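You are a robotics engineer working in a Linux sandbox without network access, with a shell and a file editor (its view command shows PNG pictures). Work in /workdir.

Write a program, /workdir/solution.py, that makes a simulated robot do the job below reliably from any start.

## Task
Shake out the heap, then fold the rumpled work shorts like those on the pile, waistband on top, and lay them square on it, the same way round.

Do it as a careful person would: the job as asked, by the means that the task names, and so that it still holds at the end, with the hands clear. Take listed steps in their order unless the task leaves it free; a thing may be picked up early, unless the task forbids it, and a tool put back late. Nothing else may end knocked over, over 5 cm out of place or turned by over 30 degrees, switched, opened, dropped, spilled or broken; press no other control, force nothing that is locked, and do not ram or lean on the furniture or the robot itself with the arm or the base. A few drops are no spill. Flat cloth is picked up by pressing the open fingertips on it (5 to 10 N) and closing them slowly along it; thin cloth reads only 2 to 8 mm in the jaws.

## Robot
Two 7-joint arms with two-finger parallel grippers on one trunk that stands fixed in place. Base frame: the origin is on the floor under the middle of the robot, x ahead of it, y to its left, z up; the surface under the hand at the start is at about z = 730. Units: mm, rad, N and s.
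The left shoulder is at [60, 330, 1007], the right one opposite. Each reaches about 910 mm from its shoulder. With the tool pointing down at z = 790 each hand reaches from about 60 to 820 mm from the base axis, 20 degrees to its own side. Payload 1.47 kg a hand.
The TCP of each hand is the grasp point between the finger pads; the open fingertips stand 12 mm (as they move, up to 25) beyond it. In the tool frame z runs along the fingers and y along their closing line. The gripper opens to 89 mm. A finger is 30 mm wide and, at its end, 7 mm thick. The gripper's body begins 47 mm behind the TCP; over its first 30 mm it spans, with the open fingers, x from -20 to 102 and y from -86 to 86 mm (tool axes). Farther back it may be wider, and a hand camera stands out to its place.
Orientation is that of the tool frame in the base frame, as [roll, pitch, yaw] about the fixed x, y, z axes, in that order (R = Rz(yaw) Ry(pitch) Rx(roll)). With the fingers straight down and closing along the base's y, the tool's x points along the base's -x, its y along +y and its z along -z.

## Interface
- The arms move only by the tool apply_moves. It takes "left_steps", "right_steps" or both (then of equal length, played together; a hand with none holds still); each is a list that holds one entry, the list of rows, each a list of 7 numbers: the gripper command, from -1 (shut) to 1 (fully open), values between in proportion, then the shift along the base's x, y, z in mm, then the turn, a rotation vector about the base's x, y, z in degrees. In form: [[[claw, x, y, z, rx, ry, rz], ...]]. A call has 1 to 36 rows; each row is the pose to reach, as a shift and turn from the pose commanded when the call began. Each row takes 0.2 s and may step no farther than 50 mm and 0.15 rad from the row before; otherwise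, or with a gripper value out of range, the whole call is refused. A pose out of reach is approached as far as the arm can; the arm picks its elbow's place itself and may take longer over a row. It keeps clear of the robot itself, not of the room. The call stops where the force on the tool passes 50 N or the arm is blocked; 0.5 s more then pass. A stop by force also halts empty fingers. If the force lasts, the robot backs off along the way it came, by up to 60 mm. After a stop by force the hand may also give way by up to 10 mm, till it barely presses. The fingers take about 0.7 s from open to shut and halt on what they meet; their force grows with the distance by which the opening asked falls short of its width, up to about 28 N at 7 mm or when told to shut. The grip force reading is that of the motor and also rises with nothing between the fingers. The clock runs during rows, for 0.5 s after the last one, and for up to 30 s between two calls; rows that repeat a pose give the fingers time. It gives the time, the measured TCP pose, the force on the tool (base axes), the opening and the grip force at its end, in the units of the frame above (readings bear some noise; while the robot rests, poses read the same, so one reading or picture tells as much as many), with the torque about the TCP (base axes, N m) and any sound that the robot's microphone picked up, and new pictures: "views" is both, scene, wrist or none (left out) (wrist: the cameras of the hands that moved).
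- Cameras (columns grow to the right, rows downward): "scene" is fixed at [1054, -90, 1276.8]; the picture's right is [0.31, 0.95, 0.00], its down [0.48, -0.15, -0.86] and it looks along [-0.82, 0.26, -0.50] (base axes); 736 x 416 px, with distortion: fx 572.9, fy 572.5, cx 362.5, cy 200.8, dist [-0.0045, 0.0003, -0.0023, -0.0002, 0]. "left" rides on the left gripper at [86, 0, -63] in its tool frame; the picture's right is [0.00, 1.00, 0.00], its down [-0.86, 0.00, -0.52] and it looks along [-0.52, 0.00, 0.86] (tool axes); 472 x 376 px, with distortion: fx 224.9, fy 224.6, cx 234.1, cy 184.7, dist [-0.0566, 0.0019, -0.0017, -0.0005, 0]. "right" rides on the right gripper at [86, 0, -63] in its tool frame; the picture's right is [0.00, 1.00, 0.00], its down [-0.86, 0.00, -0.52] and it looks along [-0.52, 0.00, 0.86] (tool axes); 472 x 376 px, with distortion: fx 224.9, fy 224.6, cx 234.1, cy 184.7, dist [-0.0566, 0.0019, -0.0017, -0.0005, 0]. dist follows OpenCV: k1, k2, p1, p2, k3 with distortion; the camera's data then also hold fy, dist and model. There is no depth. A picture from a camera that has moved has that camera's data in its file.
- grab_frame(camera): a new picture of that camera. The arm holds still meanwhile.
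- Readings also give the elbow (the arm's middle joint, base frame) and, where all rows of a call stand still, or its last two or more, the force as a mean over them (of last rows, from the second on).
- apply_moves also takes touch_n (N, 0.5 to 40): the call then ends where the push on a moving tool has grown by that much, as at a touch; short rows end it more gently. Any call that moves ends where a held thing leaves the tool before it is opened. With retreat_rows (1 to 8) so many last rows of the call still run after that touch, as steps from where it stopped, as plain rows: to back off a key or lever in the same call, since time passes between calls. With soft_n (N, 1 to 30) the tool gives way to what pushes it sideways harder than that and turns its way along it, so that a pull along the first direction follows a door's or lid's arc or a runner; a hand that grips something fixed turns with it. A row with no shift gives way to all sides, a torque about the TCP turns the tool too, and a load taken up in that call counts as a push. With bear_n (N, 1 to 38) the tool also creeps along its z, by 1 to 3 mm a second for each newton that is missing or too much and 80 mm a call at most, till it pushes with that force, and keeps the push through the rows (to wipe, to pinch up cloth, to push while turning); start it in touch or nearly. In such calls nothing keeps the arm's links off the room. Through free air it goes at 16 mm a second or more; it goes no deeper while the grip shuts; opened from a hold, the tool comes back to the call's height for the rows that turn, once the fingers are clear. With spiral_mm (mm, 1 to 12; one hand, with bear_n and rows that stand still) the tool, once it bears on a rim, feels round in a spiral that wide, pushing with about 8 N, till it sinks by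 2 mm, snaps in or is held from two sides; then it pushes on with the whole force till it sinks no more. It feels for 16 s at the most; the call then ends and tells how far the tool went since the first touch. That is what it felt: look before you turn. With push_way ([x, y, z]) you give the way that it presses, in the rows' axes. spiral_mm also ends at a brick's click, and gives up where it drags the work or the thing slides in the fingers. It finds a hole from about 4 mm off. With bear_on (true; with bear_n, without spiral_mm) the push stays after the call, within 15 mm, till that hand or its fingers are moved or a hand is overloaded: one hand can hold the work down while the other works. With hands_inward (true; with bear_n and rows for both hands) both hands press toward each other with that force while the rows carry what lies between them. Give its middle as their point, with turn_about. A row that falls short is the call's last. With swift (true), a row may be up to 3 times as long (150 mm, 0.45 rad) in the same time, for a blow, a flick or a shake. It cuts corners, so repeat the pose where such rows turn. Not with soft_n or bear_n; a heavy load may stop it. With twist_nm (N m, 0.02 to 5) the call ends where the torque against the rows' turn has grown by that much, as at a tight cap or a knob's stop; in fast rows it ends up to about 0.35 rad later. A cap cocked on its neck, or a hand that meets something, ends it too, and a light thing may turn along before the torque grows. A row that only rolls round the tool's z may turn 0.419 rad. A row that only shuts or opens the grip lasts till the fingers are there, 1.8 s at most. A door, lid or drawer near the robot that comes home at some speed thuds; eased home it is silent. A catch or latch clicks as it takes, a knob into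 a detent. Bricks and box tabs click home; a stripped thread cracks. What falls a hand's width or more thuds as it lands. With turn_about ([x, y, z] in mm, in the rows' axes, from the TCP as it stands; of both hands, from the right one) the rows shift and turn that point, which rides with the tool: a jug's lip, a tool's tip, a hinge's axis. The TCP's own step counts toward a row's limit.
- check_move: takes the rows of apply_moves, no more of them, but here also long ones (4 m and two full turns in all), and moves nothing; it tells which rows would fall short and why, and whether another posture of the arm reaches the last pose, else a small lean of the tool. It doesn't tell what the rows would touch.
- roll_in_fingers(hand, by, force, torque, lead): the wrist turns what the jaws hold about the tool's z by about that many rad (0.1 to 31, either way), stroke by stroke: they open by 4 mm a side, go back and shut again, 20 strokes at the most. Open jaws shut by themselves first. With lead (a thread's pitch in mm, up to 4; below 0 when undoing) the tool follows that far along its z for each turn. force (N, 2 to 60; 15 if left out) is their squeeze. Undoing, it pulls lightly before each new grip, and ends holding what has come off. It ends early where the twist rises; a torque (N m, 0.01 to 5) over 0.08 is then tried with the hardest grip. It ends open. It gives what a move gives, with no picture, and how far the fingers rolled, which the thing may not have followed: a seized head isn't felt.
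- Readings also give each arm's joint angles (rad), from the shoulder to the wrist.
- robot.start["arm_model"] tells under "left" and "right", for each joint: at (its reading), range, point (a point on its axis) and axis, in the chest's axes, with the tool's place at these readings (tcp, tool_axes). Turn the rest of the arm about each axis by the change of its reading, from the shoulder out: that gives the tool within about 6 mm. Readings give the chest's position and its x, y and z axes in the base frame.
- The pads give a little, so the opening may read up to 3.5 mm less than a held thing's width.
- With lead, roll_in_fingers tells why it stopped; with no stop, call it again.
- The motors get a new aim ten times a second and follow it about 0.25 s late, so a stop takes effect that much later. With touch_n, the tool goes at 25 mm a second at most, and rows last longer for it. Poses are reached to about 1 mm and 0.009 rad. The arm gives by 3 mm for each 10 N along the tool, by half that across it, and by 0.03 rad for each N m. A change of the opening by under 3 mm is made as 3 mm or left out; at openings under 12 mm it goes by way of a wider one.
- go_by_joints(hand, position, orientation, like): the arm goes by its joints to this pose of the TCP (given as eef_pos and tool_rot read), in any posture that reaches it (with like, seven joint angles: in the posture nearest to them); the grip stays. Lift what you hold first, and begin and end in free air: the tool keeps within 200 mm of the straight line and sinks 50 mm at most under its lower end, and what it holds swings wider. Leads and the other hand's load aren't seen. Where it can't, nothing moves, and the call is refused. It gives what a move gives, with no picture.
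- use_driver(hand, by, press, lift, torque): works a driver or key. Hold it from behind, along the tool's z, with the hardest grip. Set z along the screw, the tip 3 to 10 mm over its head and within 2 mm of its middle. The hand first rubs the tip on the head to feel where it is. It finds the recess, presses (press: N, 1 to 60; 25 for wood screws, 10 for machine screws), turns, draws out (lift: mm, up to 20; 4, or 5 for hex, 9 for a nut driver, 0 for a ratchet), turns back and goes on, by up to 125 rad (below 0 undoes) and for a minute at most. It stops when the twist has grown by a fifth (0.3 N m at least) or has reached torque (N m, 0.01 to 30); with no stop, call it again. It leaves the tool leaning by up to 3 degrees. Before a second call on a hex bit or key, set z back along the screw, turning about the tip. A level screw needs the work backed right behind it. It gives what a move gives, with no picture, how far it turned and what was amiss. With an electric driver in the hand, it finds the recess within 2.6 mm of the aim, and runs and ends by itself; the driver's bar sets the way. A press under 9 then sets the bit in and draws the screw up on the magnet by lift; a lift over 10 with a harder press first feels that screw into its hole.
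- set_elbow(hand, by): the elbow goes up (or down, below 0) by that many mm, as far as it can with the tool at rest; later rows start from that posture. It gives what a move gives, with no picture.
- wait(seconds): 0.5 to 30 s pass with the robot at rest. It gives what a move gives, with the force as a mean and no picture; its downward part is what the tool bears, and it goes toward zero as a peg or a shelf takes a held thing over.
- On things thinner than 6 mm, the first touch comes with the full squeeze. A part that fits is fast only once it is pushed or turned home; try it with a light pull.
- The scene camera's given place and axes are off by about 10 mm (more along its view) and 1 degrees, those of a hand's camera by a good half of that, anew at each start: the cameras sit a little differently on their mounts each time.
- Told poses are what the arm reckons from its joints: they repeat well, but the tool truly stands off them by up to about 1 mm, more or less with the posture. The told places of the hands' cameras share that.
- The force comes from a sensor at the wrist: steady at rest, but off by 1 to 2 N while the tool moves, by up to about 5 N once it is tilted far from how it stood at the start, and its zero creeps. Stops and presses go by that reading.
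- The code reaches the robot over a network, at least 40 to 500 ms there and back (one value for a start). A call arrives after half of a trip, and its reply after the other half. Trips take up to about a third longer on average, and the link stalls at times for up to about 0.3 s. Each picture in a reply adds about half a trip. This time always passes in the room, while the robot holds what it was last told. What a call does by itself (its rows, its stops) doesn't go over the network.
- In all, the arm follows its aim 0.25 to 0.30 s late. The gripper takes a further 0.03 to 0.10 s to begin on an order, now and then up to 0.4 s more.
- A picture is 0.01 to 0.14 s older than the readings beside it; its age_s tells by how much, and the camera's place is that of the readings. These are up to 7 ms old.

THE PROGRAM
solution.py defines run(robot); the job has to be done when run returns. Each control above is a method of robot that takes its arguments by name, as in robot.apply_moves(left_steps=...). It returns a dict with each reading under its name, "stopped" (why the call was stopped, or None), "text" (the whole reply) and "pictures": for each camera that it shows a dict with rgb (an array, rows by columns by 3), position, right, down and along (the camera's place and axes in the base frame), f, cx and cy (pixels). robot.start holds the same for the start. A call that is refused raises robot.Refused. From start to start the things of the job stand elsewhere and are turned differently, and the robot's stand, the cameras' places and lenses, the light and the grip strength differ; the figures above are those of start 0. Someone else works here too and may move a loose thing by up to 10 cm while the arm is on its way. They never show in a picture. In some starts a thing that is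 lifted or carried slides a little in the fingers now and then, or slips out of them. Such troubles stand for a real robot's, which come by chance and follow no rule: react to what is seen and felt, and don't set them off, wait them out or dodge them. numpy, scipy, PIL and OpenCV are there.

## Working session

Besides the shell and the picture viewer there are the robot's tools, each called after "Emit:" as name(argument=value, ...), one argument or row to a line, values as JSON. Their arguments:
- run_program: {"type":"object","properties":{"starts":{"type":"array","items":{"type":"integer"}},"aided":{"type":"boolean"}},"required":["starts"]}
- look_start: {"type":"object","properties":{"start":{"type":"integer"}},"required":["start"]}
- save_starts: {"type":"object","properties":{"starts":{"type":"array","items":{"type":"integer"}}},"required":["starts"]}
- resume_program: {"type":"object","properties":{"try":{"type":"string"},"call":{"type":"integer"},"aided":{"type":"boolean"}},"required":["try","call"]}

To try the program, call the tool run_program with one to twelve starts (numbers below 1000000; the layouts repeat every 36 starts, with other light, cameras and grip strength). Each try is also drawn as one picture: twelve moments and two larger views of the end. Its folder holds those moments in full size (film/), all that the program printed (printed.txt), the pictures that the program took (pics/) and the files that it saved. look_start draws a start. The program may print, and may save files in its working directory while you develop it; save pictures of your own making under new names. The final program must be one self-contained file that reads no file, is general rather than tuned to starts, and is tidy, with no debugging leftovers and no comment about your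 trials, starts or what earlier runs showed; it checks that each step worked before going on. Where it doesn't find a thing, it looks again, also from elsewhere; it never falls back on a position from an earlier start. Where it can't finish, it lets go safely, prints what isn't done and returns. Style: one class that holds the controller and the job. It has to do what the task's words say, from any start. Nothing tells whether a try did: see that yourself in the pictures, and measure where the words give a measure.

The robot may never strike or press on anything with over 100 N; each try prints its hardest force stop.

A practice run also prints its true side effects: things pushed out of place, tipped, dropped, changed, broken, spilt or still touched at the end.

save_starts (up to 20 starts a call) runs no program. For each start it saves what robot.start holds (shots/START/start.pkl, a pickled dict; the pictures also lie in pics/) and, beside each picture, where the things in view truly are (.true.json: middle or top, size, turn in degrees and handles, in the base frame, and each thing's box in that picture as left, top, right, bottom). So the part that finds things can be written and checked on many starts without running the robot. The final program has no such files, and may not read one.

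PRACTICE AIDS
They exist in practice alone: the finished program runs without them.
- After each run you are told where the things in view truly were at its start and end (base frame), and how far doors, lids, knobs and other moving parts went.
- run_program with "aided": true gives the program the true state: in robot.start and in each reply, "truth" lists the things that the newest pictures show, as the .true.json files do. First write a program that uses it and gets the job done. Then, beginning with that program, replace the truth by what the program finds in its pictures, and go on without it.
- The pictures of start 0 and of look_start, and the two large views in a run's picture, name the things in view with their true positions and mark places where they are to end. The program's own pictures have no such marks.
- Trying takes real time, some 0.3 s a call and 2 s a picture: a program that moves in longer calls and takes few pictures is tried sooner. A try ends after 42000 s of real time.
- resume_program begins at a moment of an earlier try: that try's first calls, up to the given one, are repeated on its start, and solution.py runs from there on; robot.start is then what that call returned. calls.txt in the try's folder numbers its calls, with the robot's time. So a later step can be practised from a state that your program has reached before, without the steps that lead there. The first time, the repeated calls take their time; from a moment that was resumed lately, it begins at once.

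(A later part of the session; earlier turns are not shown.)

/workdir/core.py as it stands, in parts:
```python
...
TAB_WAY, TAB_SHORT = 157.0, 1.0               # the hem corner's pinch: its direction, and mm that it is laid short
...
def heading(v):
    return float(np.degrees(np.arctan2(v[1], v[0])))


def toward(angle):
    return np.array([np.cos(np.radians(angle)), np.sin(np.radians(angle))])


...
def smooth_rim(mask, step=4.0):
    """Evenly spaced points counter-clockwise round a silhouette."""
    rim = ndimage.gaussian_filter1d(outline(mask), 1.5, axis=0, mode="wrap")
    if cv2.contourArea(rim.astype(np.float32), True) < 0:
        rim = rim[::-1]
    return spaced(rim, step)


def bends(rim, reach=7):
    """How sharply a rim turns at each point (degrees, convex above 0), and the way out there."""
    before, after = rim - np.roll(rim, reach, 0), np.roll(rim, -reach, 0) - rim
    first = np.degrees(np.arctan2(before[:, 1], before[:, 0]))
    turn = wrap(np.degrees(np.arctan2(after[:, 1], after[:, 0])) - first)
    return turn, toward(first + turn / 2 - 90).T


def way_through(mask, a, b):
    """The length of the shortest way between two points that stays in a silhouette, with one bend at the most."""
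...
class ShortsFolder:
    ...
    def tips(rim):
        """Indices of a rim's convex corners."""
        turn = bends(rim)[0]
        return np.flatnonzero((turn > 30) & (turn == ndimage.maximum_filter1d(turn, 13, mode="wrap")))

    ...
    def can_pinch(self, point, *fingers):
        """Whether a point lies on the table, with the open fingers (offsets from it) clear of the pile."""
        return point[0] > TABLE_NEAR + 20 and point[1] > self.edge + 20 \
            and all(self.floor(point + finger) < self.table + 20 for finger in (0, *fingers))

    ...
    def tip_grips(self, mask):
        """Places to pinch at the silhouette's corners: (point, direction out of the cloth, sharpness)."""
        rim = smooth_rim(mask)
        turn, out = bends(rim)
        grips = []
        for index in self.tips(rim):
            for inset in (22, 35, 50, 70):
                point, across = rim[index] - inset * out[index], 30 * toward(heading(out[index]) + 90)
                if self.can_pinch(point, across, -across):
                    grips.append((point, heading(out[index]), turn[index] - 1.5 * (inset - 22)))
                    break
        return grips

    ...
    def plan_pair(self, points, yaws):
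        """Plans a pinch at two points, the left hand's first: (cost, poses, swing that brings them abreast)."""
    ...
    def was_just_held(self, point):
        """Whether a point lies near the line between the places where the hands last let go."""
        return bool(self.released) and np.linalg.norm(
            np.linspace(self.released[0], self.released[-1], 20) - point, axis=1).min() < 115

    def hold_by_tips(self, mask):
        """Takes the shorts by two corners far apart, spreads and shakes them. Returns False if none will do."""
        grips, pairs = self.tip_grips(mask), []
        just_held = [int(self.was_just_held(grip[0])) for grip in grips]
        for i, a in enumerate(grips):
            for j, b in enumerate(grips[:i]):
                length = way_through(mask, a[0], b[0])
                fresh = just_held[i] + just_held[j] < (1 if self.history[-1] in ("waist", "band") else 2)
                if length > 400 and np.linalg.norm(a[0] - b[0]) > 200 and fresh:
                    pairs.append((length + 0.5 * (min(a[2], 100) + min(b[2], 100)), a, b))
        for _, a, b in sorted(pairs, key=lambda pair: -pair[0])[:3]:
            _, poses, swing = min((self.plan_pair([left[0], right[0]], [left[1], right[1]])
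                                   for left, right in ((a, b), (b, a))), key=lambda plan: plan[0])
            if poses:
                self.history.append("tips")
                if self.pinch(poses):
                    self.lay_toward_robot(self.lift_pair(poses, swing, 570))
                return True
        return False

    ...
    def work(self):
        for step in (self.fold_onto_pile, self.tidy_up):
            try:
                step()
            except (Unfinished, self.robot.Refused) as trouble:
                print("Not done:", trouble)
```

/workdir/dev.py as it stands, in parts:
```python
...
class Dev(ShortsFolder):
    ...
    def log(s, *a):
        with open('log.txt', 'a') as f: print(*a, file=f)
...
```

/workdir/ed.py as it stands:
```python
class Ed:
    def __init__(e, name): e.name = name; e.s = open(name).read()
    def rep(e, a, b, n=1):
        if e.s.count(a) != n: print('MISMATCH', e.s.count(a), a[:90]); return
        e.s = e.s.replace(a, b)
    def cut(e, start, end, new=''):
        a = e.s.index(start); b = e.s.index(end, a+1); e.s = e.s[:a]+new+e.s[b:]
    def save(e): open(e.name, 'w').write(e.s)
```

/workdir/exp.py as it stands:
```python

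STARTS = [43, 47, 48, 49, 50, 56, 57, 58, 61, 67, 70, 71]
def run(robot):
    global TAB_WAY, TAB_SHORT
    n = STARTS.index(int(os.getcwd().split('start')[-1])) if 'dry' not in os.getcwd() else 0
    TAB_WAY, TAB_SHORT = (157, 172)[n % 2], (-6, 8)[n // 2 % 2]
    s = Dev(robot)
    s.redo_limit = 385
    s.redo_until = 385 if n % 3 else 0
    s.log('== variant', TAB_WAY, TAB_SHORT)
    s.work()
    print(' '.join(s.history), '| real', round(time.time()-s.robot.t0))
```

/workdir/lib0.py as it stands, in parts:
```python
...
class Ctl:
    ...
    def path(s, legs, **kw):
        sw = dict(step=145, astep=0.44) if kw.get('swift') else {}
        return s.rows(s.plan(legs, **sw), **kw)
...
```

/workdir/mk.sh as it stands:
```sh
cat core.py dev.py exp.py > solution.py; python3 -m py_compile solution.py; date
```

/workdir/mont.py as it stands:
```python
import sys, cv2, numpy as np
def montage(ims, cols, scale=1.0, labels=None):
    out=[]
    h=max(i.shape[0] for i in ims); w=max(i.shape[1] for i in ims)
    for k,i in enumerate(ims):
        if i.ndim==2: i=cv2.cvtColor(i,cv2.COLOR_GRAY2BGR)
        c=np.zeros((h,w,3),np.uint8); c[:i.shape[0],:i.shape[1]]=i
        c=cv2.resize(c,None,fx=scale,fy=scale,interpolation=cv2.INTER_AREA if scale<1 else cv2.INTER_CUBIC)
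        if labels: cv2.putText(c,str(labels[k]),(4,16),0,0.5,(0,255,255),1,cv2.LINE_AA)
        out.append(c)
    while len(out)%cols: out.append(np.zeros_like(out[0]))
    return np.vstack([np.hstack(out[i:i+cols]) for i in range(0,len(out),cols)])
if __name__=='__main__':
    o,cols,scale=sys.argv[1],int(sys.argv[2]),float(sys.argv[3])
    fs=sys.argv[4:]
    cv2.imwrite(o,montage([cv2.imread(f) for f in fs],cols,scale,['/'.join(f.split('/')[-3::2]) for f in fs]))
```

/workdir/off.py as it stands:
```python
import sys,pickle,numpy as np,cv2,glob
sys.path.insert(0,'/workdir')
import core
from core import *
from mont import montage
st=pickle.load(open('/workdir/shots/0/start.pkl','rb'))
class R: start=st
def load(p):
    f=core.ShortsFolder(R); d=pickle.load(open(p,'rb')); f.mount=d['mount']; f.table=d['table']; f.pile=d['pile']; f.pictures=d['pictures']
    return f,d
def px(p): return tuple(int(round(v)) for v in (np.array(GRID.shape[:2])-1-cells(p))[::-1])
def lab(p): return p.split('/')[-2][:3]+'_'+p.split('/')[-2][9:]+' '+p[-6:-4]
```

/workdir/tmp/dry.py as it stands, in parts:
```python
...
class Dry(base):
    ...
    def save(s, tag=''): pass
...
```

View /workdir/tmp/a.png

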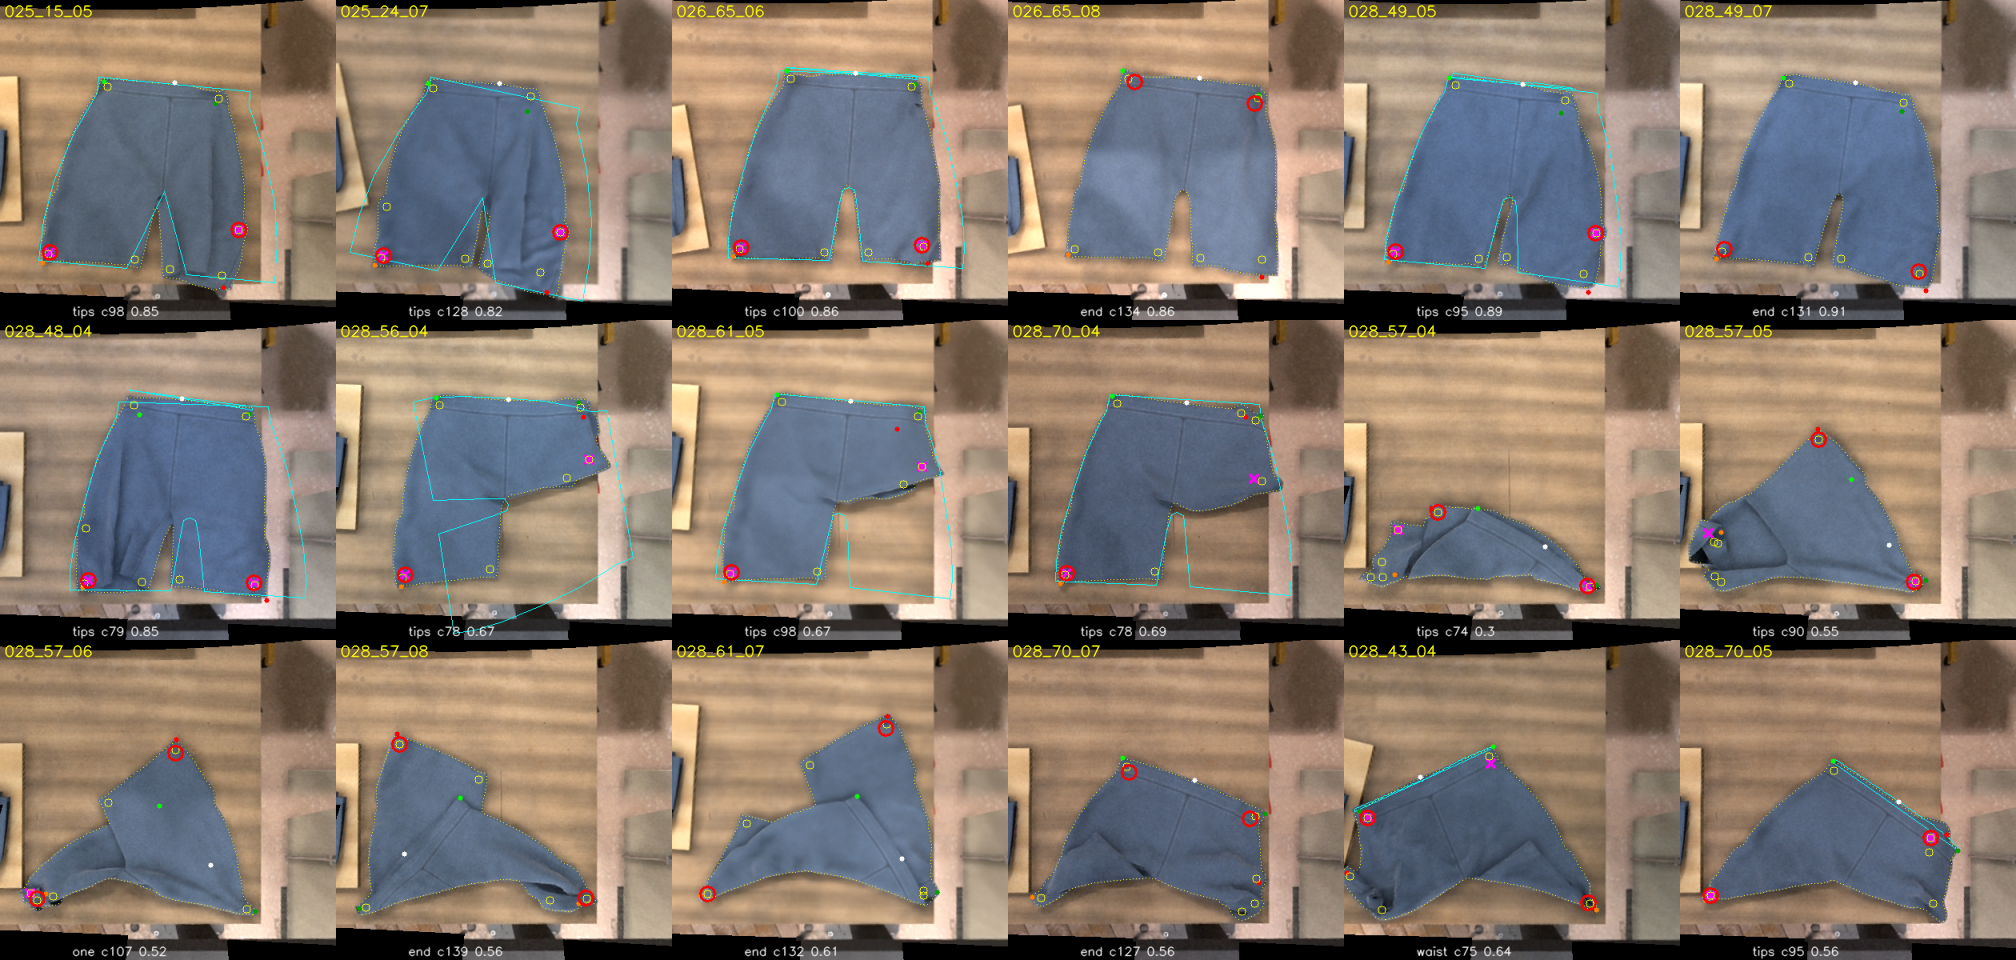

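```bash
cd /workdir && cat > tmp/tipeval.py <<'EOF'
import sys,itertools; sys.path.insert(0,'/workdir')
from off import *
S=[]
for p in sorted(glob.glob('runs/02[13568]_start*/top_*.pkl')):
    f,d=load(p)
    if d['tag']!='tips' or len(d['history'])<2: continue
    f.edge=-79; f.released=d['held']; last=d['history'][-2]; mask=d['mask']
    rim=smooth_rim(mask); turn,out=bends(rim); G=[]
    for i in f.tips(rim):
        for inset in (22,35,50,70):
            pt=rim[i]-inset*out[i]; a=30*toward(heading(out[i])+90)
            if f.can_pinch(pt,a,-a): G.append((pt,heading(out[i]),turn[i],inset,rim[i])); break
    C=np.array(d['truth']['own_corners'])[:,:2]
    nm=[''.join('HhWw'[k] for k in range(4) if np.linalg.norm(C[k]-g[0])<35+g[3]) for g in G]
    jh=[int(f.was_just_held(g[0])) for g in G]; P=[]
    for i,a in enumerate(G):
        for j,b in enumerate(G[:i]):
            L=way_through(mask,a[0],b[0])
            if L>400 and np.linalg.norm(a[0]-b[0])>200 and jh[i]+jh[j]<(1 if last in('waist','band') else 2):
                ok=min(f.plan_pair([l[0],r[0]],[l[1],r[1]])[0] for l,r in((a,b),(b,a)))<1e9
                P.append((L,a[2],b[2],a[3],b[3],nm[i],nm[j],ok))
    S.append((p,last,P))
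pickle.dump(S,open('tmp/tipstates.pkl','wb'))
EOF
time python3 tmp/tipeval.py; python3 - <<'EOF'
import pickle,collections
S=pickle.load(open('/workdir/tmp/tipstates.pkl','rb'))
for w,pen,cap in((.5,1.5,100),(1,1.5,100),(1,0,100),(1,-1,100),(1.5,0,80),(2,0,70),(1.5,-.6,70),(3,0,60)):
    c=collections.defaultdict(collections.Counter)
    for p,last,P in S:
        P=sorted(P,key=lambda q:-(q[0]+w*(min(q[1]-pen*(q[3]-22),cap)+min(q[2]-pen*(q[4]-22),cap))))[:3]
        q=next((q for q in P if q[7]),None)
        k='none' if q is None else 'Hh' if {q[5],q[6]}=={'H','h'} else 'two' if q[5] and q[6] else 'one' if q[5] or q[6] else 'zero'
        c[last if last in('one','tips') else 'w'][k]+=1
    print(w,pen,cap,{a:dict(sorted(b.items())) for a,b in c.items()})
EOF
```

```text
0.5 1.5 100 {'one': {'Hh': 3, 'one': 53, 'two': 14, 'zero': 2}, 'w': {'Hh': 9, 'one': 10, 'two': 6}, 'tips': {'Hh': 24, 'one': 10, 'two': 8, 'zero': 1}}
1 1.5 100 {'one': {'Hh': 3, 'one': 52, 'two': 15, 'zero': 2}, 'w': {'Hh': 9, 'one': 10, 'two': 6}, 'tips': {'Hh': 24, 'one': 10, 'two': 8, 'zero': 1}}
1 0 100 {'one': {'Hh': 3, 'one': 52, 'two': 15, 'zero': 2}, 'w': {'Hh': 10, 'one': 9, 'two': 6}, 'tips': {'Hh': 24, 'one': 11, 'two': 7, 'zero': 1}}
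1 -1 100 {'one': {'Hh': 3, 'one': 52, 'two': 15, 'zero': 2}, 'w': {'Hh': 11, 'one': 8, 'two': 6}, 'tips': {'Hh': 24, 'one': 11, 'two': 7, 'zero': 1}}
1.5 0 80 {'one': {'Hh': 4, 'one': 50, 'two': 16, 'zero': 2}, 'w': {'Hh': 10, 'one': 9, 'two': 6}, 'tips': {'Hh': 24, 'one': 11, 'two': 7, 'zero': 1}}
2 0 70 {'one': {'Hh': 4, 'one': 50, 'two': 16, 'zero': 2}, 'w': {'Hh': 12, 'one': 8, 'two': 5}, 'tips': {'Hh': 24, 'one': 11, 'two': 7, 'zero': 1}}
1.5 -0.6 70 {'one': {'Hh': 4, 'one': 51, 'two': 15, 'zero': 2}, 'w': {'Hh': 11, 'one': 8, 'two': 6}, 'tips': {'Hh': 24, 'one': 11, 'two': 7, 'zero': 1}}
3 0 60 {'one': {'Hh': 4, 'one': 50, 'two': 16, 'zero': 2}, 'w': {'Hh': 11, 'one': 9, 'two': 5}, 'tips': {'Hh': 24, 'one': 10, 'two': 8, 'zero': 1}}
real	3m13.871s
user	3m6.123s
sys	0m8.414s
```

```bash
cd /workdir && python3 - <<'EOF'
from ed import Ed
e=Ed('core.py')
e.rep("grips.append((point, heading(out[index]), turn[index] - 1.5 * (inset - 22)))","grips.append((point, heading(out[index]), turn[index]))")
e.rep("pairs.append((length + 0.5 * (min(a[2], 100) + min(b[2], 100)), a, b))","pairs.append((length + 2 * (min(a[2], 70) + min(b[2], 70)), a, b))")
e.save()
open('exp.py','w').write('''
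STARTS = [41, 43, 44, 45, 49, 50, 56, 57, 58, 61, 65, 70]
def run(robot):
    global TAB_WAY, TAB_SHORT
    n = STARTS.index(int(os.getcwd().split('start')[-1])) if 'dry' not in os.getcwd() else 0
    TAB_SHORT = (-1, 4)[n % 2]
    s = Dev(robot)
    s.limit = s.redo_limit = 395
    s.log('== variant', TAB_WAY, TAB_SHORT)
    s.work()
    print(' '.join(s.history), '| real', round(time.time()-s.robot.t0))
''')
EOF
sh mk.sh; cat tmp/dry.py | head -70; cp core.py tmp/core029.py
```

```text
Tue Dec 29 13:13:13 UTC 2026
"""dry run of solution.py on a kinematic fake robot with recorded survey pictures"""
import sys, os, pickle, glob, random, numpy as np
from scipy.spatial.transform import Rotation as Rot
sys.path.insert(0, '/workdir'); os.makedirs('/tmp/dry_start1', exist_ok=True); os.chdir('/tmp/dry_start1')
import solution as S
st = pickle.load(open('/workdir/shots/0/start.pkl', 'rb'))
class Fake:
    class Refused(Exception): pass
    start = st
    def __init__(s, slip): s.r = dict(st, stopped=None, text=''); s.slip = slip; s.n = 0
    def apply_moves(s, views='none', **kw):
        r = dict(s.r, stopped=None, text=''); s.n += 1
        for h in S.HANDS:
            if h+'_steps' not in kw: continue
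            rows = np.array(kw[h+'_steps'][0]); k = 3 if kw.get('swift') else 1
            assert 1 <= len(rows) <= 36 and abs(rows[:, 0]).max() <= 1
            d = np.linalg.norm(np.diff(np.vstack([[0, 0, 0], rows[:, 1:4]]), axis=0), axis=1).max()
            R = Rot.from_rotvec(np.vstack([[0, 0, 0], rows[:, 4:]]), degrees=True); a = (R[1:]*R[:-1].inv()).magnitude().max()
            assert d <= 50*k and a <= .15*k, (d, a)
            r[h+'_eef_pos'] = list(np.array(r[h+'_eef_pos'])+rows[-1, 1:4])
            r[h+'_tool_rot'] = list((R[-1]*Rot.from_euler('xyz', r[h+'_tool_rot'])).as_euler('xyz'))
            was = r[h+'_width']; r[h+'_width'] = 4. if rows[-1, 0] == -1 else (rows[-1, 0]+1)*44.5
            if was == 4 and r[h+'_width'] == 4 and random.random() < s.slip: r[h+'_width'] = 0.; r['stopped'] = 'x'; r['text'] = 'stopped in row 1 (%s hand): the held thing left the tool' % h
            elif was == 0 and r[h+'_width'] == 4: r[h+'_width'] = 0.
            q = list(r[h+'_joint angles']); P = np.array(r[h+'_eef_pos']); yaw = s.owner.want[h]
            q[6] = np.radians(yaw-S.heading(P-s.owner.shoulder[h]))*(1 if h == 'left' else -1); q[2] = 0; r[h+'_joint angles'] = q
            if s.owner.stretch_of(h, np.r_[P, yaw, s.owner.lean[h], 0]) > 649: print('FAR', h, P.round(), s.owner.history[-1:])
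        r['t'] += .2*len(rows)+.6; r['pictures'] = {h: dict(s.owner.pictures[0]) for h in S.HANDS} if s.owner.pictures else {}
        s.r = r; return r
base = getattr(S, 'Dev', S.ShortsFolder)
class Dry(base):
    limit = 1e9; redo_until = 0; redo_limit = 1e9
    want = {}; lean = {}
    def play(s, rows, **o):
        for h, p in rows[-1].items(): s.want[h] = p[3]; s.lean[h] = p[4:6]
        return super().play(rows, **o)
    def get_bearings(s):
        d = s.data[0]; s.mount = d['mount']; s.pile = d['pile']; s.home = s.pile.copy(); s.edge = -78.; s.pictures = d['pictures']
    def survey(s):
        s.rest(); d = s.data[min(s.i, len(s.data)-1)]; s.i += 1; s.pictures = s.seen = d['pictures']; s.mask = d['mask']; s.polys = []; return d['mask']
    def find_pile(s): pass
    def view_pile(s, height): return [S.fill(S.placed(S.PACKET, s.pile))]
    def save(s, tag=''): pass
for seed, (run, slip, redo) in enumerate([(sys.argv[1], 0, 0), (sys.argv[1], 0, 1e9), (sys.argv[1], .08, 0), (sys.argv[2], .03, 0)]):
    random.seed(seed); S.ROUNDS = 11
    f = Fake(slip); s = Dry(f); f.owner = s; s.i = 0; s.redo_until = redo
    s.data = [d for d in (pickle.load(open(p, 'rb')) for p in sorted(glob.glob('/workdir/runs/%s/top_*.pkl' % run))) if d['tag'] != 'final' and (d['tag'] != 'patted' or d['mask'] is not None)]
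    for d in s.data:
        if d['mask'] is None:
            s.mount = d['mount']; s.pile = d['pile']; d['mask'] = s.blobs(s.cloth_map(d['pictures'], 736))[0]
    s.data.insert(1, s.data[1])
    s.work(); print(s.history, f.n, round(f.r['t']))
```

```bash
cd /workdir && timeout 550 python3 tmp/dry.py 028_start48 028_start61 2>&1 | tail -20
```

```text
['begun', 'one', 'tips', 'tips', 'band', 'tips', 'waist', 'halved', 'take'] 150 325
Not done: the shorts could not be folded neatly
['begun', 'one', 'tips', 'tips', 'band', 'tips', 'waist', 'halved', 'take', 'one', 'tips', 'tips'] 199 427
['begun', 'one', 'tips', 'tips', 'missed', 'band', 'missed', 'band', 'waist', 'halved', 'take'] 151 315
Not done: the shorts could not be folded neatly
['begun', 'one', 'tips', 'tips', 'band', 'waist', 'one', 'tips', 'tips', 'tips', 'tips', 'one'] 171 356
```

Emit:
run_program(
  starts=[41,43,44,45,49,50,56,57,58,61,65,70],
  aided=true,
)

```text
start 41: the program ran to its end; ended at 433 s after 155 calls; force stops 0; side effects: none; picture: runs/029_start41/film.png
truly, at the start (base frame, mm): blue work shorts middle [545.0, 196.0, 763.0], its own corners (two of the hem, then the upper outer ends) [[596.0, 187.0, 731.0], [591.0, 305.0, 731.0], [482.0, 318.0, 733.0], [456.0, 169.0, 733.0]], the middle of its top edge [528.0, 274.0, 731.0], 18% lying open; folded blue work shorts middle [486.0, 564.0, 766.0], turned -83.0 degrees; folded blue work shorts middle [479.0, 567.0, 750.0], turned -85.0 degrees; clothes board middle [489.0, 570.0, 736.0], turned -84.0 degrees
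truly, at the end (base frame, mm): blue work shorts middle [440.0, 197.0, 743.0], its own corners (two of the hem, then the upper outer ends) [[622.0, 389.0, 746.0], [637.0, 346.0, 731.0], [361.0, 20.0, 747.0], [384.0, 30.0, 733.0]], the middle of its top edge [260.0, 28.0, 782.0], 32% lying open; folded blue work shorts middle [494.0, 571.0, 766.0], turned -82.0 degrees; folded blue work shorts middle [488.0, 573.0, 750.0], turned -85.0 degrees; clothes board middle [497.0, 577.0, 736.0], turned -84.0 degrees
Not done: time
begun one one tips tips waist halved one | real 6278

start 43: the program ran to its end; ended at 570 s after 217 calls; force stops 0; side effects: none; picture: runs/029_start43/film.png
truly, at the start (base frame, mm): blue work shorts middle [545.0, 196.0, 763.0], its own corners (two of the hem, then the upper outer ends) [[596.0, 187.0, 731.0], [591.0, 305.0, 731.0], [482.0, 318.0, 733.0], [456.0, 169.0, 733.0]], the middle of its top edge [528.0, 274.0, 731.0], 18% lying open; folded blue work shorts middle [521.0, 681.0, 766.0], turned -109.0 degrees; folded blue work shorts middle [525.0, 694.0, 750.0], turned -111.0 degrees; clothes board middle [527.0, 685.0, 736.0], turned -110.0 degrees
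truly, at the end (base frame, mm): blue work shorts middle [523.0, 700.0, 785.0], its own corners (two of the hem, then the upper outer ends) [[514.0, 560.0, 776.0], [515.0, 523.0, 785.0], [641.0, 594.0, 783.0], [652.0, 625.0, 794.0]], the middle of its top edge [700.0, 766.0, 776.0], 31% lying open; folded blue work shorts middle [523.0, 675.0, 766.0], turned -109.0 degrees; folded blue work shorts middle [527.0, 688.0, 750.0], turned -112.0 degrees; clothes board middle [529.0, 679.0, 736.0], turned -110.0 degrees
begun one one tips tips waist tips waist halved take | real 8068

start 44: the program ran to its end; ended at 347 s after 128 calls; force stops 0; side effects: none; picture: runs/029_start44/film.png
truly, at the start (base frame, mm): blue work shorts middle [545.0, 196.0, 763.0], its own corners (two of the hem, then the upper outer ends) [[596.0, 187.0, 731.0], [591.0, 305.0, 731.0], [482.0, 318.0, 733.0], [456.0, 169.0, 733.0]], the middle of its top edge [528.0, 274.0, 731.0], 18% lying open; folded blue work shorts middle [508.0, 689.0, 766.0], turned -97.0 degrees; folded blue work shorts middle [501.0, 697.0, 750.0], turned -99.0 degrees; clothes board middle [512.0, 694.0, 736.0], turned -98.0 degrees
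truly, at the end (base frame, mm): blue work shorts middle [503.0, 709.0, 784.0], its own corners (two of the hem, then the upper outer ends) [[559.0, 541.0, 792.0], [539.0, 564.0, 782.0], [645.0, 665.0, 796.0], [640.0, 634.0, 788.0]], the middle of its top edge [663.0, 810.0, 773.0], 31% lying open; folded blue work shorts middle [508.0, 681.0, 766.0], turned -97.0 degrees; folded blue work shorts middle [502.0, 689.0, 750.0], turned -100.0 degrees; clothes board middle [513.0, 686.0, 736.0], turned -98.0 degrees
begun one tips waist halved take | real 5215

start 45: the program ran to its end; ended at 387 s after 149 calls; force stops 0; side effects: none; picture: runs/029_start45/film.png
truly, at the start (base frame, mm): blue work shorts middle [533.0, 217.0, 763.0], its own corners (two of the hem, then the upper outer ends) [[511.0, 264.0, 731.0], [502.0, 151.0, 731.0], [501.0, 158.0, 761.0], [476.0, 222.0, 732.0]], the middle of its top edge [554.0, 130.0, 782.0], 20% lying open; folded blue work shorts middle [597.0, 687.0, 766.0], turned -84.0 degrees
truly, at the end (base frame, mm): blue work shorts middle [579.0, 715.0, 785.0], its own corners (two of the hem, then the upper outer ends) [[637.0, 552.0, 782.0], [613.0, 570.0, 782.0], [730.0, 704.0, 805.0], [733.0, 687.0, 783.0]], the middle of its top edge [718.0, 861.0, 776.0], 32% lying open; folded blue work shorts middle [591.0, 691.0, 766.0], turned -83.0 degrees; folded blue work shorts middle [584.0, 693.0, 750.0], turned -86.0 degrees; clothes board middle [594.0, 697.0, 736.0], turned -85.0 degrees
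begun one tips waist halved take | real 5295

start 49: the program ran to its end; ended at 469 s after 170 calls; force stops 0; side effects: none; picture: runs/029_start49/film.png
truly, at the start (base frame, mm): blue work shorts middle [545.0, 224.0, 763.0], its own corners (two of the hem, then the upper outer ends) [[494.0, 233.0, 731.0], [499.0, 115.0, 731.0], [608.0, 102.0, 733.0], [634.0, 251.0, 733.0]], the middle of its top edge [562.0, 147.0, 731.0], 18% lying open; folded blue work shorts middle [541.0, 641.0, 766.0], turned -97.0 degrees; folded blue work shorts middle [535.0, 648.0, 750.0], turned -99.0 degrees; clothes board middle [546.0, 646.0, 736.0], turned -98.0 degrees
truly, at the end (base frame, mm): blue work shorts middle [521.0, 638.0, 785.0], its own corners (two of the hem, then the upper outer ends) [[535.0, 487.0, 823.0], [527.0, 495.0, 778.0], [644.0, 576.0, 801.0], [682.0, 592.0, 777.0]], the middle of its top edge [698.0, 716.0, 795.0], 31% lying open; folded blue work shorts middle [535.0, 636.0, 766.0], turned -97.0 degrees; folded blue work shorts middle [529.0, 644.0, 750.0], turned -99.0 degrees; clothes board middle [539.0, 641.0, 736.0], turned -98.0 degrees
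begun one tips waist halved take take | real 6637

start 50: the program ran to its end; ended at 506 s after 183 calls; force stops 0; side effects: none; picture: runs/029_start50/film.png
truly, at the start (base frame, mm): blue work shorts middle [545.0, 224.0, 763.0], its own corners (two of the hem, then the upper outer ends) [[494.0, 233.0, 731.0], [499.0, 115.0, 731.0], [608.0, 102.0, 733.0], [634.0, 251.0, 733.0]], the middle of its top edge [562.0, 147.0, 731.0], 18% lying open; folded blue work shorts middle [589.0, 585.0, 766.0], turned -73.0 degrees; folded blue work shorts middle [580.0, 593.0, 750.0], turned -76.0 degrees; clothes board middle [592.0, 592.0, 736.0], turned -75.0 degrees
truly, at the end (base frame, mm): blue work shorts middle [561.0, 610.0, 785.0], its own corners (two of the hem, then the upper outer ends) [[664.0, 468.0, 791.0], [630.0, 485.0, 788.0], [708.0, 603.0, 806.0], [722.0, 603.0, 786.0]], the middle of its top edge [689.0, 767.0, 783.0], 31% lying open; folded blue work shorts middle [577.0, 588.0, 766.0], turned -77.0 degrees; folded blue work shorts middle [571.0, 593.0, 750.0], turned -80.0 degrees; clothes board middle [579.0, 594.0, 736.0], turned -78.0 degrees
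begun one one tips tips waist halved take | real 7146

start 56: the program ran to its end; ended at 516 s after 179 calls; force stops 0; side effects: none; picture: runs/029_start56/film.png
truly, at the start (base frame, mm): blue work shorts middle [533.0, 217.0, 763.0], its own corners (two of the hem, then the upper outer ends) [[511.0, 264.0, 731.0], [502.0, 151.0, 731.0], [501.0, 158.0, 761.0], [476.0, 222.0, 732.0]], the middle of its top edge [554.0, 130.0, 782.0], 20% lying open
truly, at the end (base frame, mm): blue work shorts middle [525.0, 207.0, 750.0], its own corners (two of the hem, then the upper outer ends) [[740.0, 417.0, 743.0], [572.0, 172.0, 731.0], [352.0, 119.0, 759.0], [497.0, 256.0, 797.0]], the middle of its top edge [514.0, 194.0, 771.0], 35% lying open; folded blue work shorts middle [579.0, 620.0, 766.0], turned -101.0 degrees; folded blue work shorts middle [575.0, 629.0, 750.0], turned -103.0 degrees; clothes board middle [583.0, 624.0, 736.0], turned -102.0 degrees
Not done: time
begun one tips waist halved take one | real 6578

start 57: the program ran to its end; ended at 450 s after 171 calls; force stops 0; side effects: none; picture: runs/029_start57/film.png
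truly, at the start (base frame, mm): blue work shorts middle [545.0, 196.0, 763.0], its own corners (two of the hem, then the upper outer ends) [[596.0, 187.0, 731.0], [591.0, 305.0, 731.0], [482.0, 318.0, 733.0], [456.0, 169.0, 733.0]], the middle of its top edge [528.0, 274.0, 731.0], 18% lying open; folded blue work shorts middle [495.0, 619.0, 766.0], turned -90.0 degrees; clothes board middle [499.0, 624.0, 736.0], turned -91.0 degrees; folded blue work shorts middle [487.0, 617.0, 750.0], turned -93.0 degrees
truly, at the end (base frame, mm): blue work shorts middle [572.0, 208.0, 750.0], its own corners (two of the hem, then the upper outer ends) [[687.0, 296.0, 731.0], [690.0, 260.0, 744.0], [372.0, 109.0, 751.0], [496.0, 285.0, 734.0]], the middle of its top edge [477.0, 265.0, 741.0], 34% lying open; folded blue work shorts middle [481.0, 624.0, 766.0], turned -90.0 degrees; folded blue work shorts middle [473.0, 623.0, 750.0], turned -92.0 degrees; clothes board middle [485.0, 630.0, 736.0], turned -91.0 degrees
Not done: time
begun one tips waist halved take one | real 6189

start 58: the program ran to its end; ended at 444 s after 167 calls; force stops 0; side effects: none; picture: runs/029_start58/film.png
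truly, at the start (base frame, mm): blue work shorts middle [545.0, 196.0, 763.0], its own corners (two of the hem, then the upper outer ends) [[596.0, 187.0, 731.0], [591.0, 305.0, 731.0], [482.0, 318.0, 733.0], [456.0, 169.0, 733.0]], the middle of its top edge [528.0, 273.0, 731.0], 18% lying open; folded blue work shorts middle [598.0, 628.0, 766.0], turned -86.0 degrees; folded blue work shorts middle [591.0, 629.0, 750.0], turned -89.0 degrees; clothes board middle [602.0, 634.0, 736.0], turned -87.0 degrees
truly, at the end (base frame, mm): blue work shorts middle [471.0, 295.0, 741.0], its own corners (two of the hem, then the upper outer ends) [[293.0, -26.0, 753.0], [798.0, 287.0, 746.0], [444.0, 422.0, 733.0], [411.0, 414.0, 732.0]], the middle of its top edge [531.0, 411.0, 744.0], 66% lying open; folded blue work shorts middle [597.0, 630.0, 766.0], turned -86.0 degrees; folded blue work shorts middle [590.0, 631.0, 750.0], turned -89.0 degrees; clothes board middle [601.0, 636.0, 736.0], turned -87.0 degrees
Not done: time
begun one one tips tips tips tips one tips | real 7015

start 61: the program ran to its end; ended at 488 s after 181 calls; force stops 0; side effects: none; picture: runs/029_start61/film.png
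truly, at the start (base frame, mm): blue work shorts middle [533.0, 217.0, 763.0], its own corners (two of the hem, then the upper outer ends) [[511.0, 264.0, 731.0], [502.0, 151.0, 731.0], [501.0, 158.0, 761.0], [476.0, 222.0, 732.0]], the middle of its top edge [554.0, 130.0, 782.0], 20% lying open; folded blue work shorts middle [577.0, 614.0, 766.0], turned -106.0 degrees; clothes board middle [583.0, 618.0, 736.0], turned -107.0 degrees; folded blue work shorts middle [579.0, 626.0, 750.0], turned -109.0 degrees
truly, at the end (base frame, mm): blue work shorts middle [539.0, 210.0, 749.0], its own corners (two of the hem, then the upper outer ends) [[646.0, 287.0, 732.0], [598.0, 232.0, 731.0], [334.0, 102.0, 756.0], [505.0, 298.0, 768.0]], the middle of its top edge [483.0, 214.0, 759.0], 31% lying open; folded blue work shorts middle [573.0, 618.0, 766.0], turned -105.0 degrees; folded blue work shorts middle [574.0, 629.0, 750.0], turned -107.0 degrees; clothes board middle [579.0, 622.0, 736.0], turned -106.0 degrees
Not done: time
begun one tips waist halved take one | real 6129

start 65: the program ran to its end; ended at 440 s after 157 calls; force stops 0; side effects: none; picture: runs/029_start65/film.png
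truly, at the start (base frame, mm): blue work shorts middle [545.0, 196.0, 763.0], its own corners (two of the hem, then the upper outer ends) [[596.0, 187.0, 731.0], [591.0, 305.0, 731.0], [482.0, 318.0, 733.0], [456.0, 169.0, 733.0]], the middle of its top edge [528.0, 274.0, 731.0], 18% lying open; folded blue work shorts middle [466.0, 683.0, 766.0], turned -79.0 degrees; folded blue work shorts middle [460.0, 687.0, 750.0], turned -82.0 degrees; clothes board middle [469.0, 689.0, 736.0], turned -80.0 degrees
truly, at the end (base frame, mm): blue work shorts middle [514.0, 205.0, 747.0], its own corners (two of the hem, then the upper outer ends) [[635.0, 366.0, 732.0], [597.0, 187.0, 735.0], [332.0, 86.0, 779.0], [533.0, 269.0, 785.0]], the middle of its top edge [454.0, 202.0, 754.0], 38% lying open; folded blue work shorts middle [454.0, 691.0, 766.0], turned -82.0 degrees; folded blue work shorts middle [448.0, 694.0, 750.0], turned -84.0 degrees; clothes board middle [457.0, 696.0, 736.0], turned -83.0 degrees
Not done: time
begun one tips waist halved take one | real 6796

start 70: the program ran to its end; ended at 539 s after 207 calls; force stops 0; side effects: none; picture: runs/029_start70/film.png
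truly, at the start (base frame, mm): blue work shorts middle [533.0, 217.0, 763.0], its own corners (two of the hem, then the upper outer ends) [[511.0, 264.0, 731.0], [502.0, 151.0, 731.0], [501.0, 158.0, 761.0], [476.0, 222.0, 732.0]], the middle of its top edge [554.0, 130.0, 782.0], 20% lying open; folded blue work shorts middle [486.0, 612.0, 766.0], turned -88.0 degrees; folded blue work shorts middle [478.0, 611.0, 750.0], turned -91.0 degrees; clothes board middle [489.0, 618.0, 736.0], turned -89.0 degrees
truly, at the end (base frame, mm): blue work shorts middle [461.0, 627.0, 785.0], its own corners (two of the hem, then the upper outer ends) [[500.0, 469.0, 789.0], [528.0, 532.0, 803.0], [615.0, 583.0, 768.0], [616.0, 593.0, 794.0]], the middle of its top edge [615.0, 765.0, 788.0], 31% lying open; folded blue work shorts middle [478.0, 610.0, 766.0], turned -88.0 degrees; folded blue work shorts middle [470.0, 608.0, 750.0], turned -91.0 degrees; clothes board middle [481.0, 615.0, 736.0], turned -90.0 degrees
begun one tips band one tips tips waist halved take | real 7661
```

```bash
cd /workdir; python3 tmp/steps.py 029; for s in 41 43 44 45 49 50 56 57 61 65 70; do echo "--$s" $(grep -h "== variant" runs/029_start$s/log.txt); grep -h "final beyond\|== took\|== sides" runs/029_start$s/log.txt | sed 's/np.float64//g' | cut -c1-260; done; python3 tmp/half.py 029 halved; cp tmp/a.png tmp/b.png; python3 tmp/neat.py 029 2>/dev/null
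```

```text
029_start41 one(- 10.4 o0.18) one(hW 4.0 o0.22) tips(-,h 7.2/6.7 o0.38) tips(H,h 2.4/4.0 o0.61) waist(w,W 3.5/3.5 o0.72) FOLD one(- 8.3 o0.43)
029_start43 one(- 8.2 o0.18) one(hW 7.1 o0.18) tips(-,h 8.2/4.4 o0.32) tips(H,h 9.5/4.1 o0.66) waist(w,W 4.4/2.7 o0.68) tips(H,h 4.4/6.5 o0.83) waist(w,W 3.7/3.7 o0.73) FOLD
029_start44 one(- 7.5 o0.18) tips(h,- 2.9/4.0 o0.39) waist(W,w 4.0/3.6 o0.60) FOLD
029_start45 one(- 6.8 o0.20) tips(h,- 4.4/6.4 o0.40) waist(W,wH 3.6/4.0 o0.63) FOLD
029_start49 one(- 7.6 o0.18) tips(h,- 5.2/4.8 o0.40) waist(W,w 3.6/3.1 o0.63) FOLD
029_start50 one(- 9.6 o0.18) one(Ww 6.0 o0.21) tips(h,w 6.8/8.8 o0.40) tips(h,H 3.9/3.1 o0.54) waist(W,w 3.9/3.9 o0.71) FOLD
029_start56 one(- 11.5 o0.20) tips(h,- 4.3/5.8 o0.42) waist(W,wH 3.2/4.0 o0.57) FOLD
029_start57 one(- 6.9 o0.18) tips(h,- 4.5/8.4 o0.42) waist(W,w 2.7/4.8 o0.61) FOLD
029_start58 one(- 9.2 o0.18) one(- 8.1 o0.24) tips(H,- 5.2/9.2 o0.33) tips(-,w 3.7/7.0 o0.37) tips(-,- 4.1/7.8 o0.55) tips(H,- 4.4/8.1 o0.54) one(H 3.7 o0.58) tips(-,H 3.0/4.8 o0.43)
029_start61 one(- 6.8 o0.20) tips(h,- 4.7/2.9 o0.40) waist(W,wH 4.0/3.6 o0.55) FOLD
029_start65 one(- 6.8 o0.18) tips(h,- 4.4/4.8 o0.42) waist(W,w 3.2/4.4 o0.57) FOLD
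029_start70 one(- 6.4 o0.20) tips(h,- 4.1/4.9 o0.39) band(W,wH 3.5/6.4 o0.56) one(h 4.1 o0.68) tips(-,h 11.3/3.5 o0.32) tips(H,h 8.7/4.3 o0.70) waist(w,W 4.1/4.1 o0.71) FOLD
--41 == variant 157.0 -1
--43 == variant 157.0 4
== sides ((-265.0), (2.0)) overhangs [15. 13.]
== took 206.97368236260095 2.4 3.7
== final beyond [ 1. -1.  8.  6.] creases 0.027 top 32.0 corners [[-126, -128, 12], [50, -146, 23], [134, 157, 18], [-131, 150, 13]] own [[32, -113, 2], [46, -147, 11], [140, -37, 9], [139, -5, 20]] neck [137, 144, 2]
--44 == variant 157.0 -1
== sides ((-257.0), (-2.0)) overhangs [23. 20.]
== took 216.1876689827799 5.2 3.2
== final beyond [-2. -7.  6.  7.] creases 0.013 top 31.0 corners [[-123, -130, 9], [70, -134, 4], [137, 158, 5], [-136, 149, 2]] own [[70, -131, 18], [47, -111, 8], [137, 4, 22], [138, -28, 14]] neck [135, 150, -1]
--45 == variant 157.0 4
== sides ((-257.0), (-4.0)) overhangs [25. 24.]
== took 215.88437284551858 3.6 3.6
== final beyond [ 1.  5. 15. 13.] creases 0.013 top 35.0 corners [[-120, -134, 4], [39, -153, 13], [145, 157, 11], [-128, 151, 16]] own [[33, -143, 8], [12, -123, 8], [141, -1, 31], [141, -18, 9]] neck [143, 156, 2]
--49 == variant 157.0 -1
== sides ((-221.0), (-24.0)) overhangs [53. 33.]
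== took None 43.9 44.4
== sides ((-232.0), (-5.0)) overhangs [53. 43.]
== took 217.05369969984548 2.4 4.8
== final beyond [ 7. 22. 20. -8.] creases 0.012 top 54.0 corners [[-126, -150, 22], [37, -146, 2], [154, 117, 3], [-124, 134, 23]] own [[20, -149, 49], [11, -143, 4], [116, -46, 27], [152, -25, 3]] neck [151, 100, 21]
--50 == variant 157.0 4
== sides ((-234.0), (-5.0)) overhangs [46. 61.]
== took 214.28653335721287 3.6 3.9
== final beyond [11. -6. 12. 10.] creases 0.013 top 32.0 corners [[-123, -123, 0], [59, -135, 17], [146, 152, 9], [-138, 154, 16]] own [[59, -135, 17], [30, -112, 14], [131, -14, 32], [146, -15, 12]] neck [146, 152, 9]
--56 == variant 157.0 -1
== sides ((-227.0), (-27.0)) overhangs [47. 22.]
== took 219.74425935065332 4.0 3.6
== final beyond [ 8. 23. 12. 22.] creases 0.01 top 33.0 corners [[-132, -144, 1], [31, -168, 6], [127, 175, 1], [-136, 156, 20]] own [[29, -119, 25], [31, -168, 6], [127, -22, 10], [145, 33, 11]] neck [128, 155, 17]
--57 == variant 157.0 4
== sides ((-236.0), (1.0)) overhangs [45. 21.]
== took 220.25413904730806 3.3 8.4
== final beyond [25. 27. -3. -9.] creases 0.019 top 35.0 corners [[-141, -160, 1], [35, -190, -8], [119, 127, 14], [-161, 96, 1]] own [[37, -180, -18], [3, -150, 8], [123, -27, 24], [130, -51, 5]] neck [118, 124, 4]
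--61 == variant 157.0 4
== sides ((-253.0), (-12.0)) overhangs [32. 30.]
== took 215.92237164208555 8.6 3.6
== final beyond [ 6. -6. 15. 24.] creases 0.014 top 39.0 corners [[-128, -118, 11], [30, -139, 20], [150, 156, 10], [-114, 177, 16]] own [[25, -132, 11], [8, -109, 4], [125, -14, 21], [145, -14, 6]] neck [150, 156, 10]
--65 == variant 157.0 -1
== sides ((-245.0), (-7.0)) overhangs [48. 30.]
== took 218.59871414726564 3.6 7.7
== final beyond [22.  7. 14. 21.] creases 0.013 top 46.0 corners [[-145, -98, 22], [-2, -156, 20], [150, 130, 14], [-122, 164, 14]] own [[5, -143, 20], [-21, -122, 3], [121, 13, 34], [136, -39, 17]] neck [148, 131, 4]
--70 == variant 157.0 4
== sides ((-223.0), (-9.0)) overhangs [57. 61.]
== took 215.14688962637985 4.1 4.9
== final beyond [ 7. -1.  9. -3.] creases 0.01 top 46.0 corners [[-135, -140, 10], [142, -25, 14], [139, 151, 14], [-136, 143, 6]] own [[21, -144, 15], [49, -81, 29], [137, -30, -6], [138, -20, 20]] neck [139, 151, 14]
10
```

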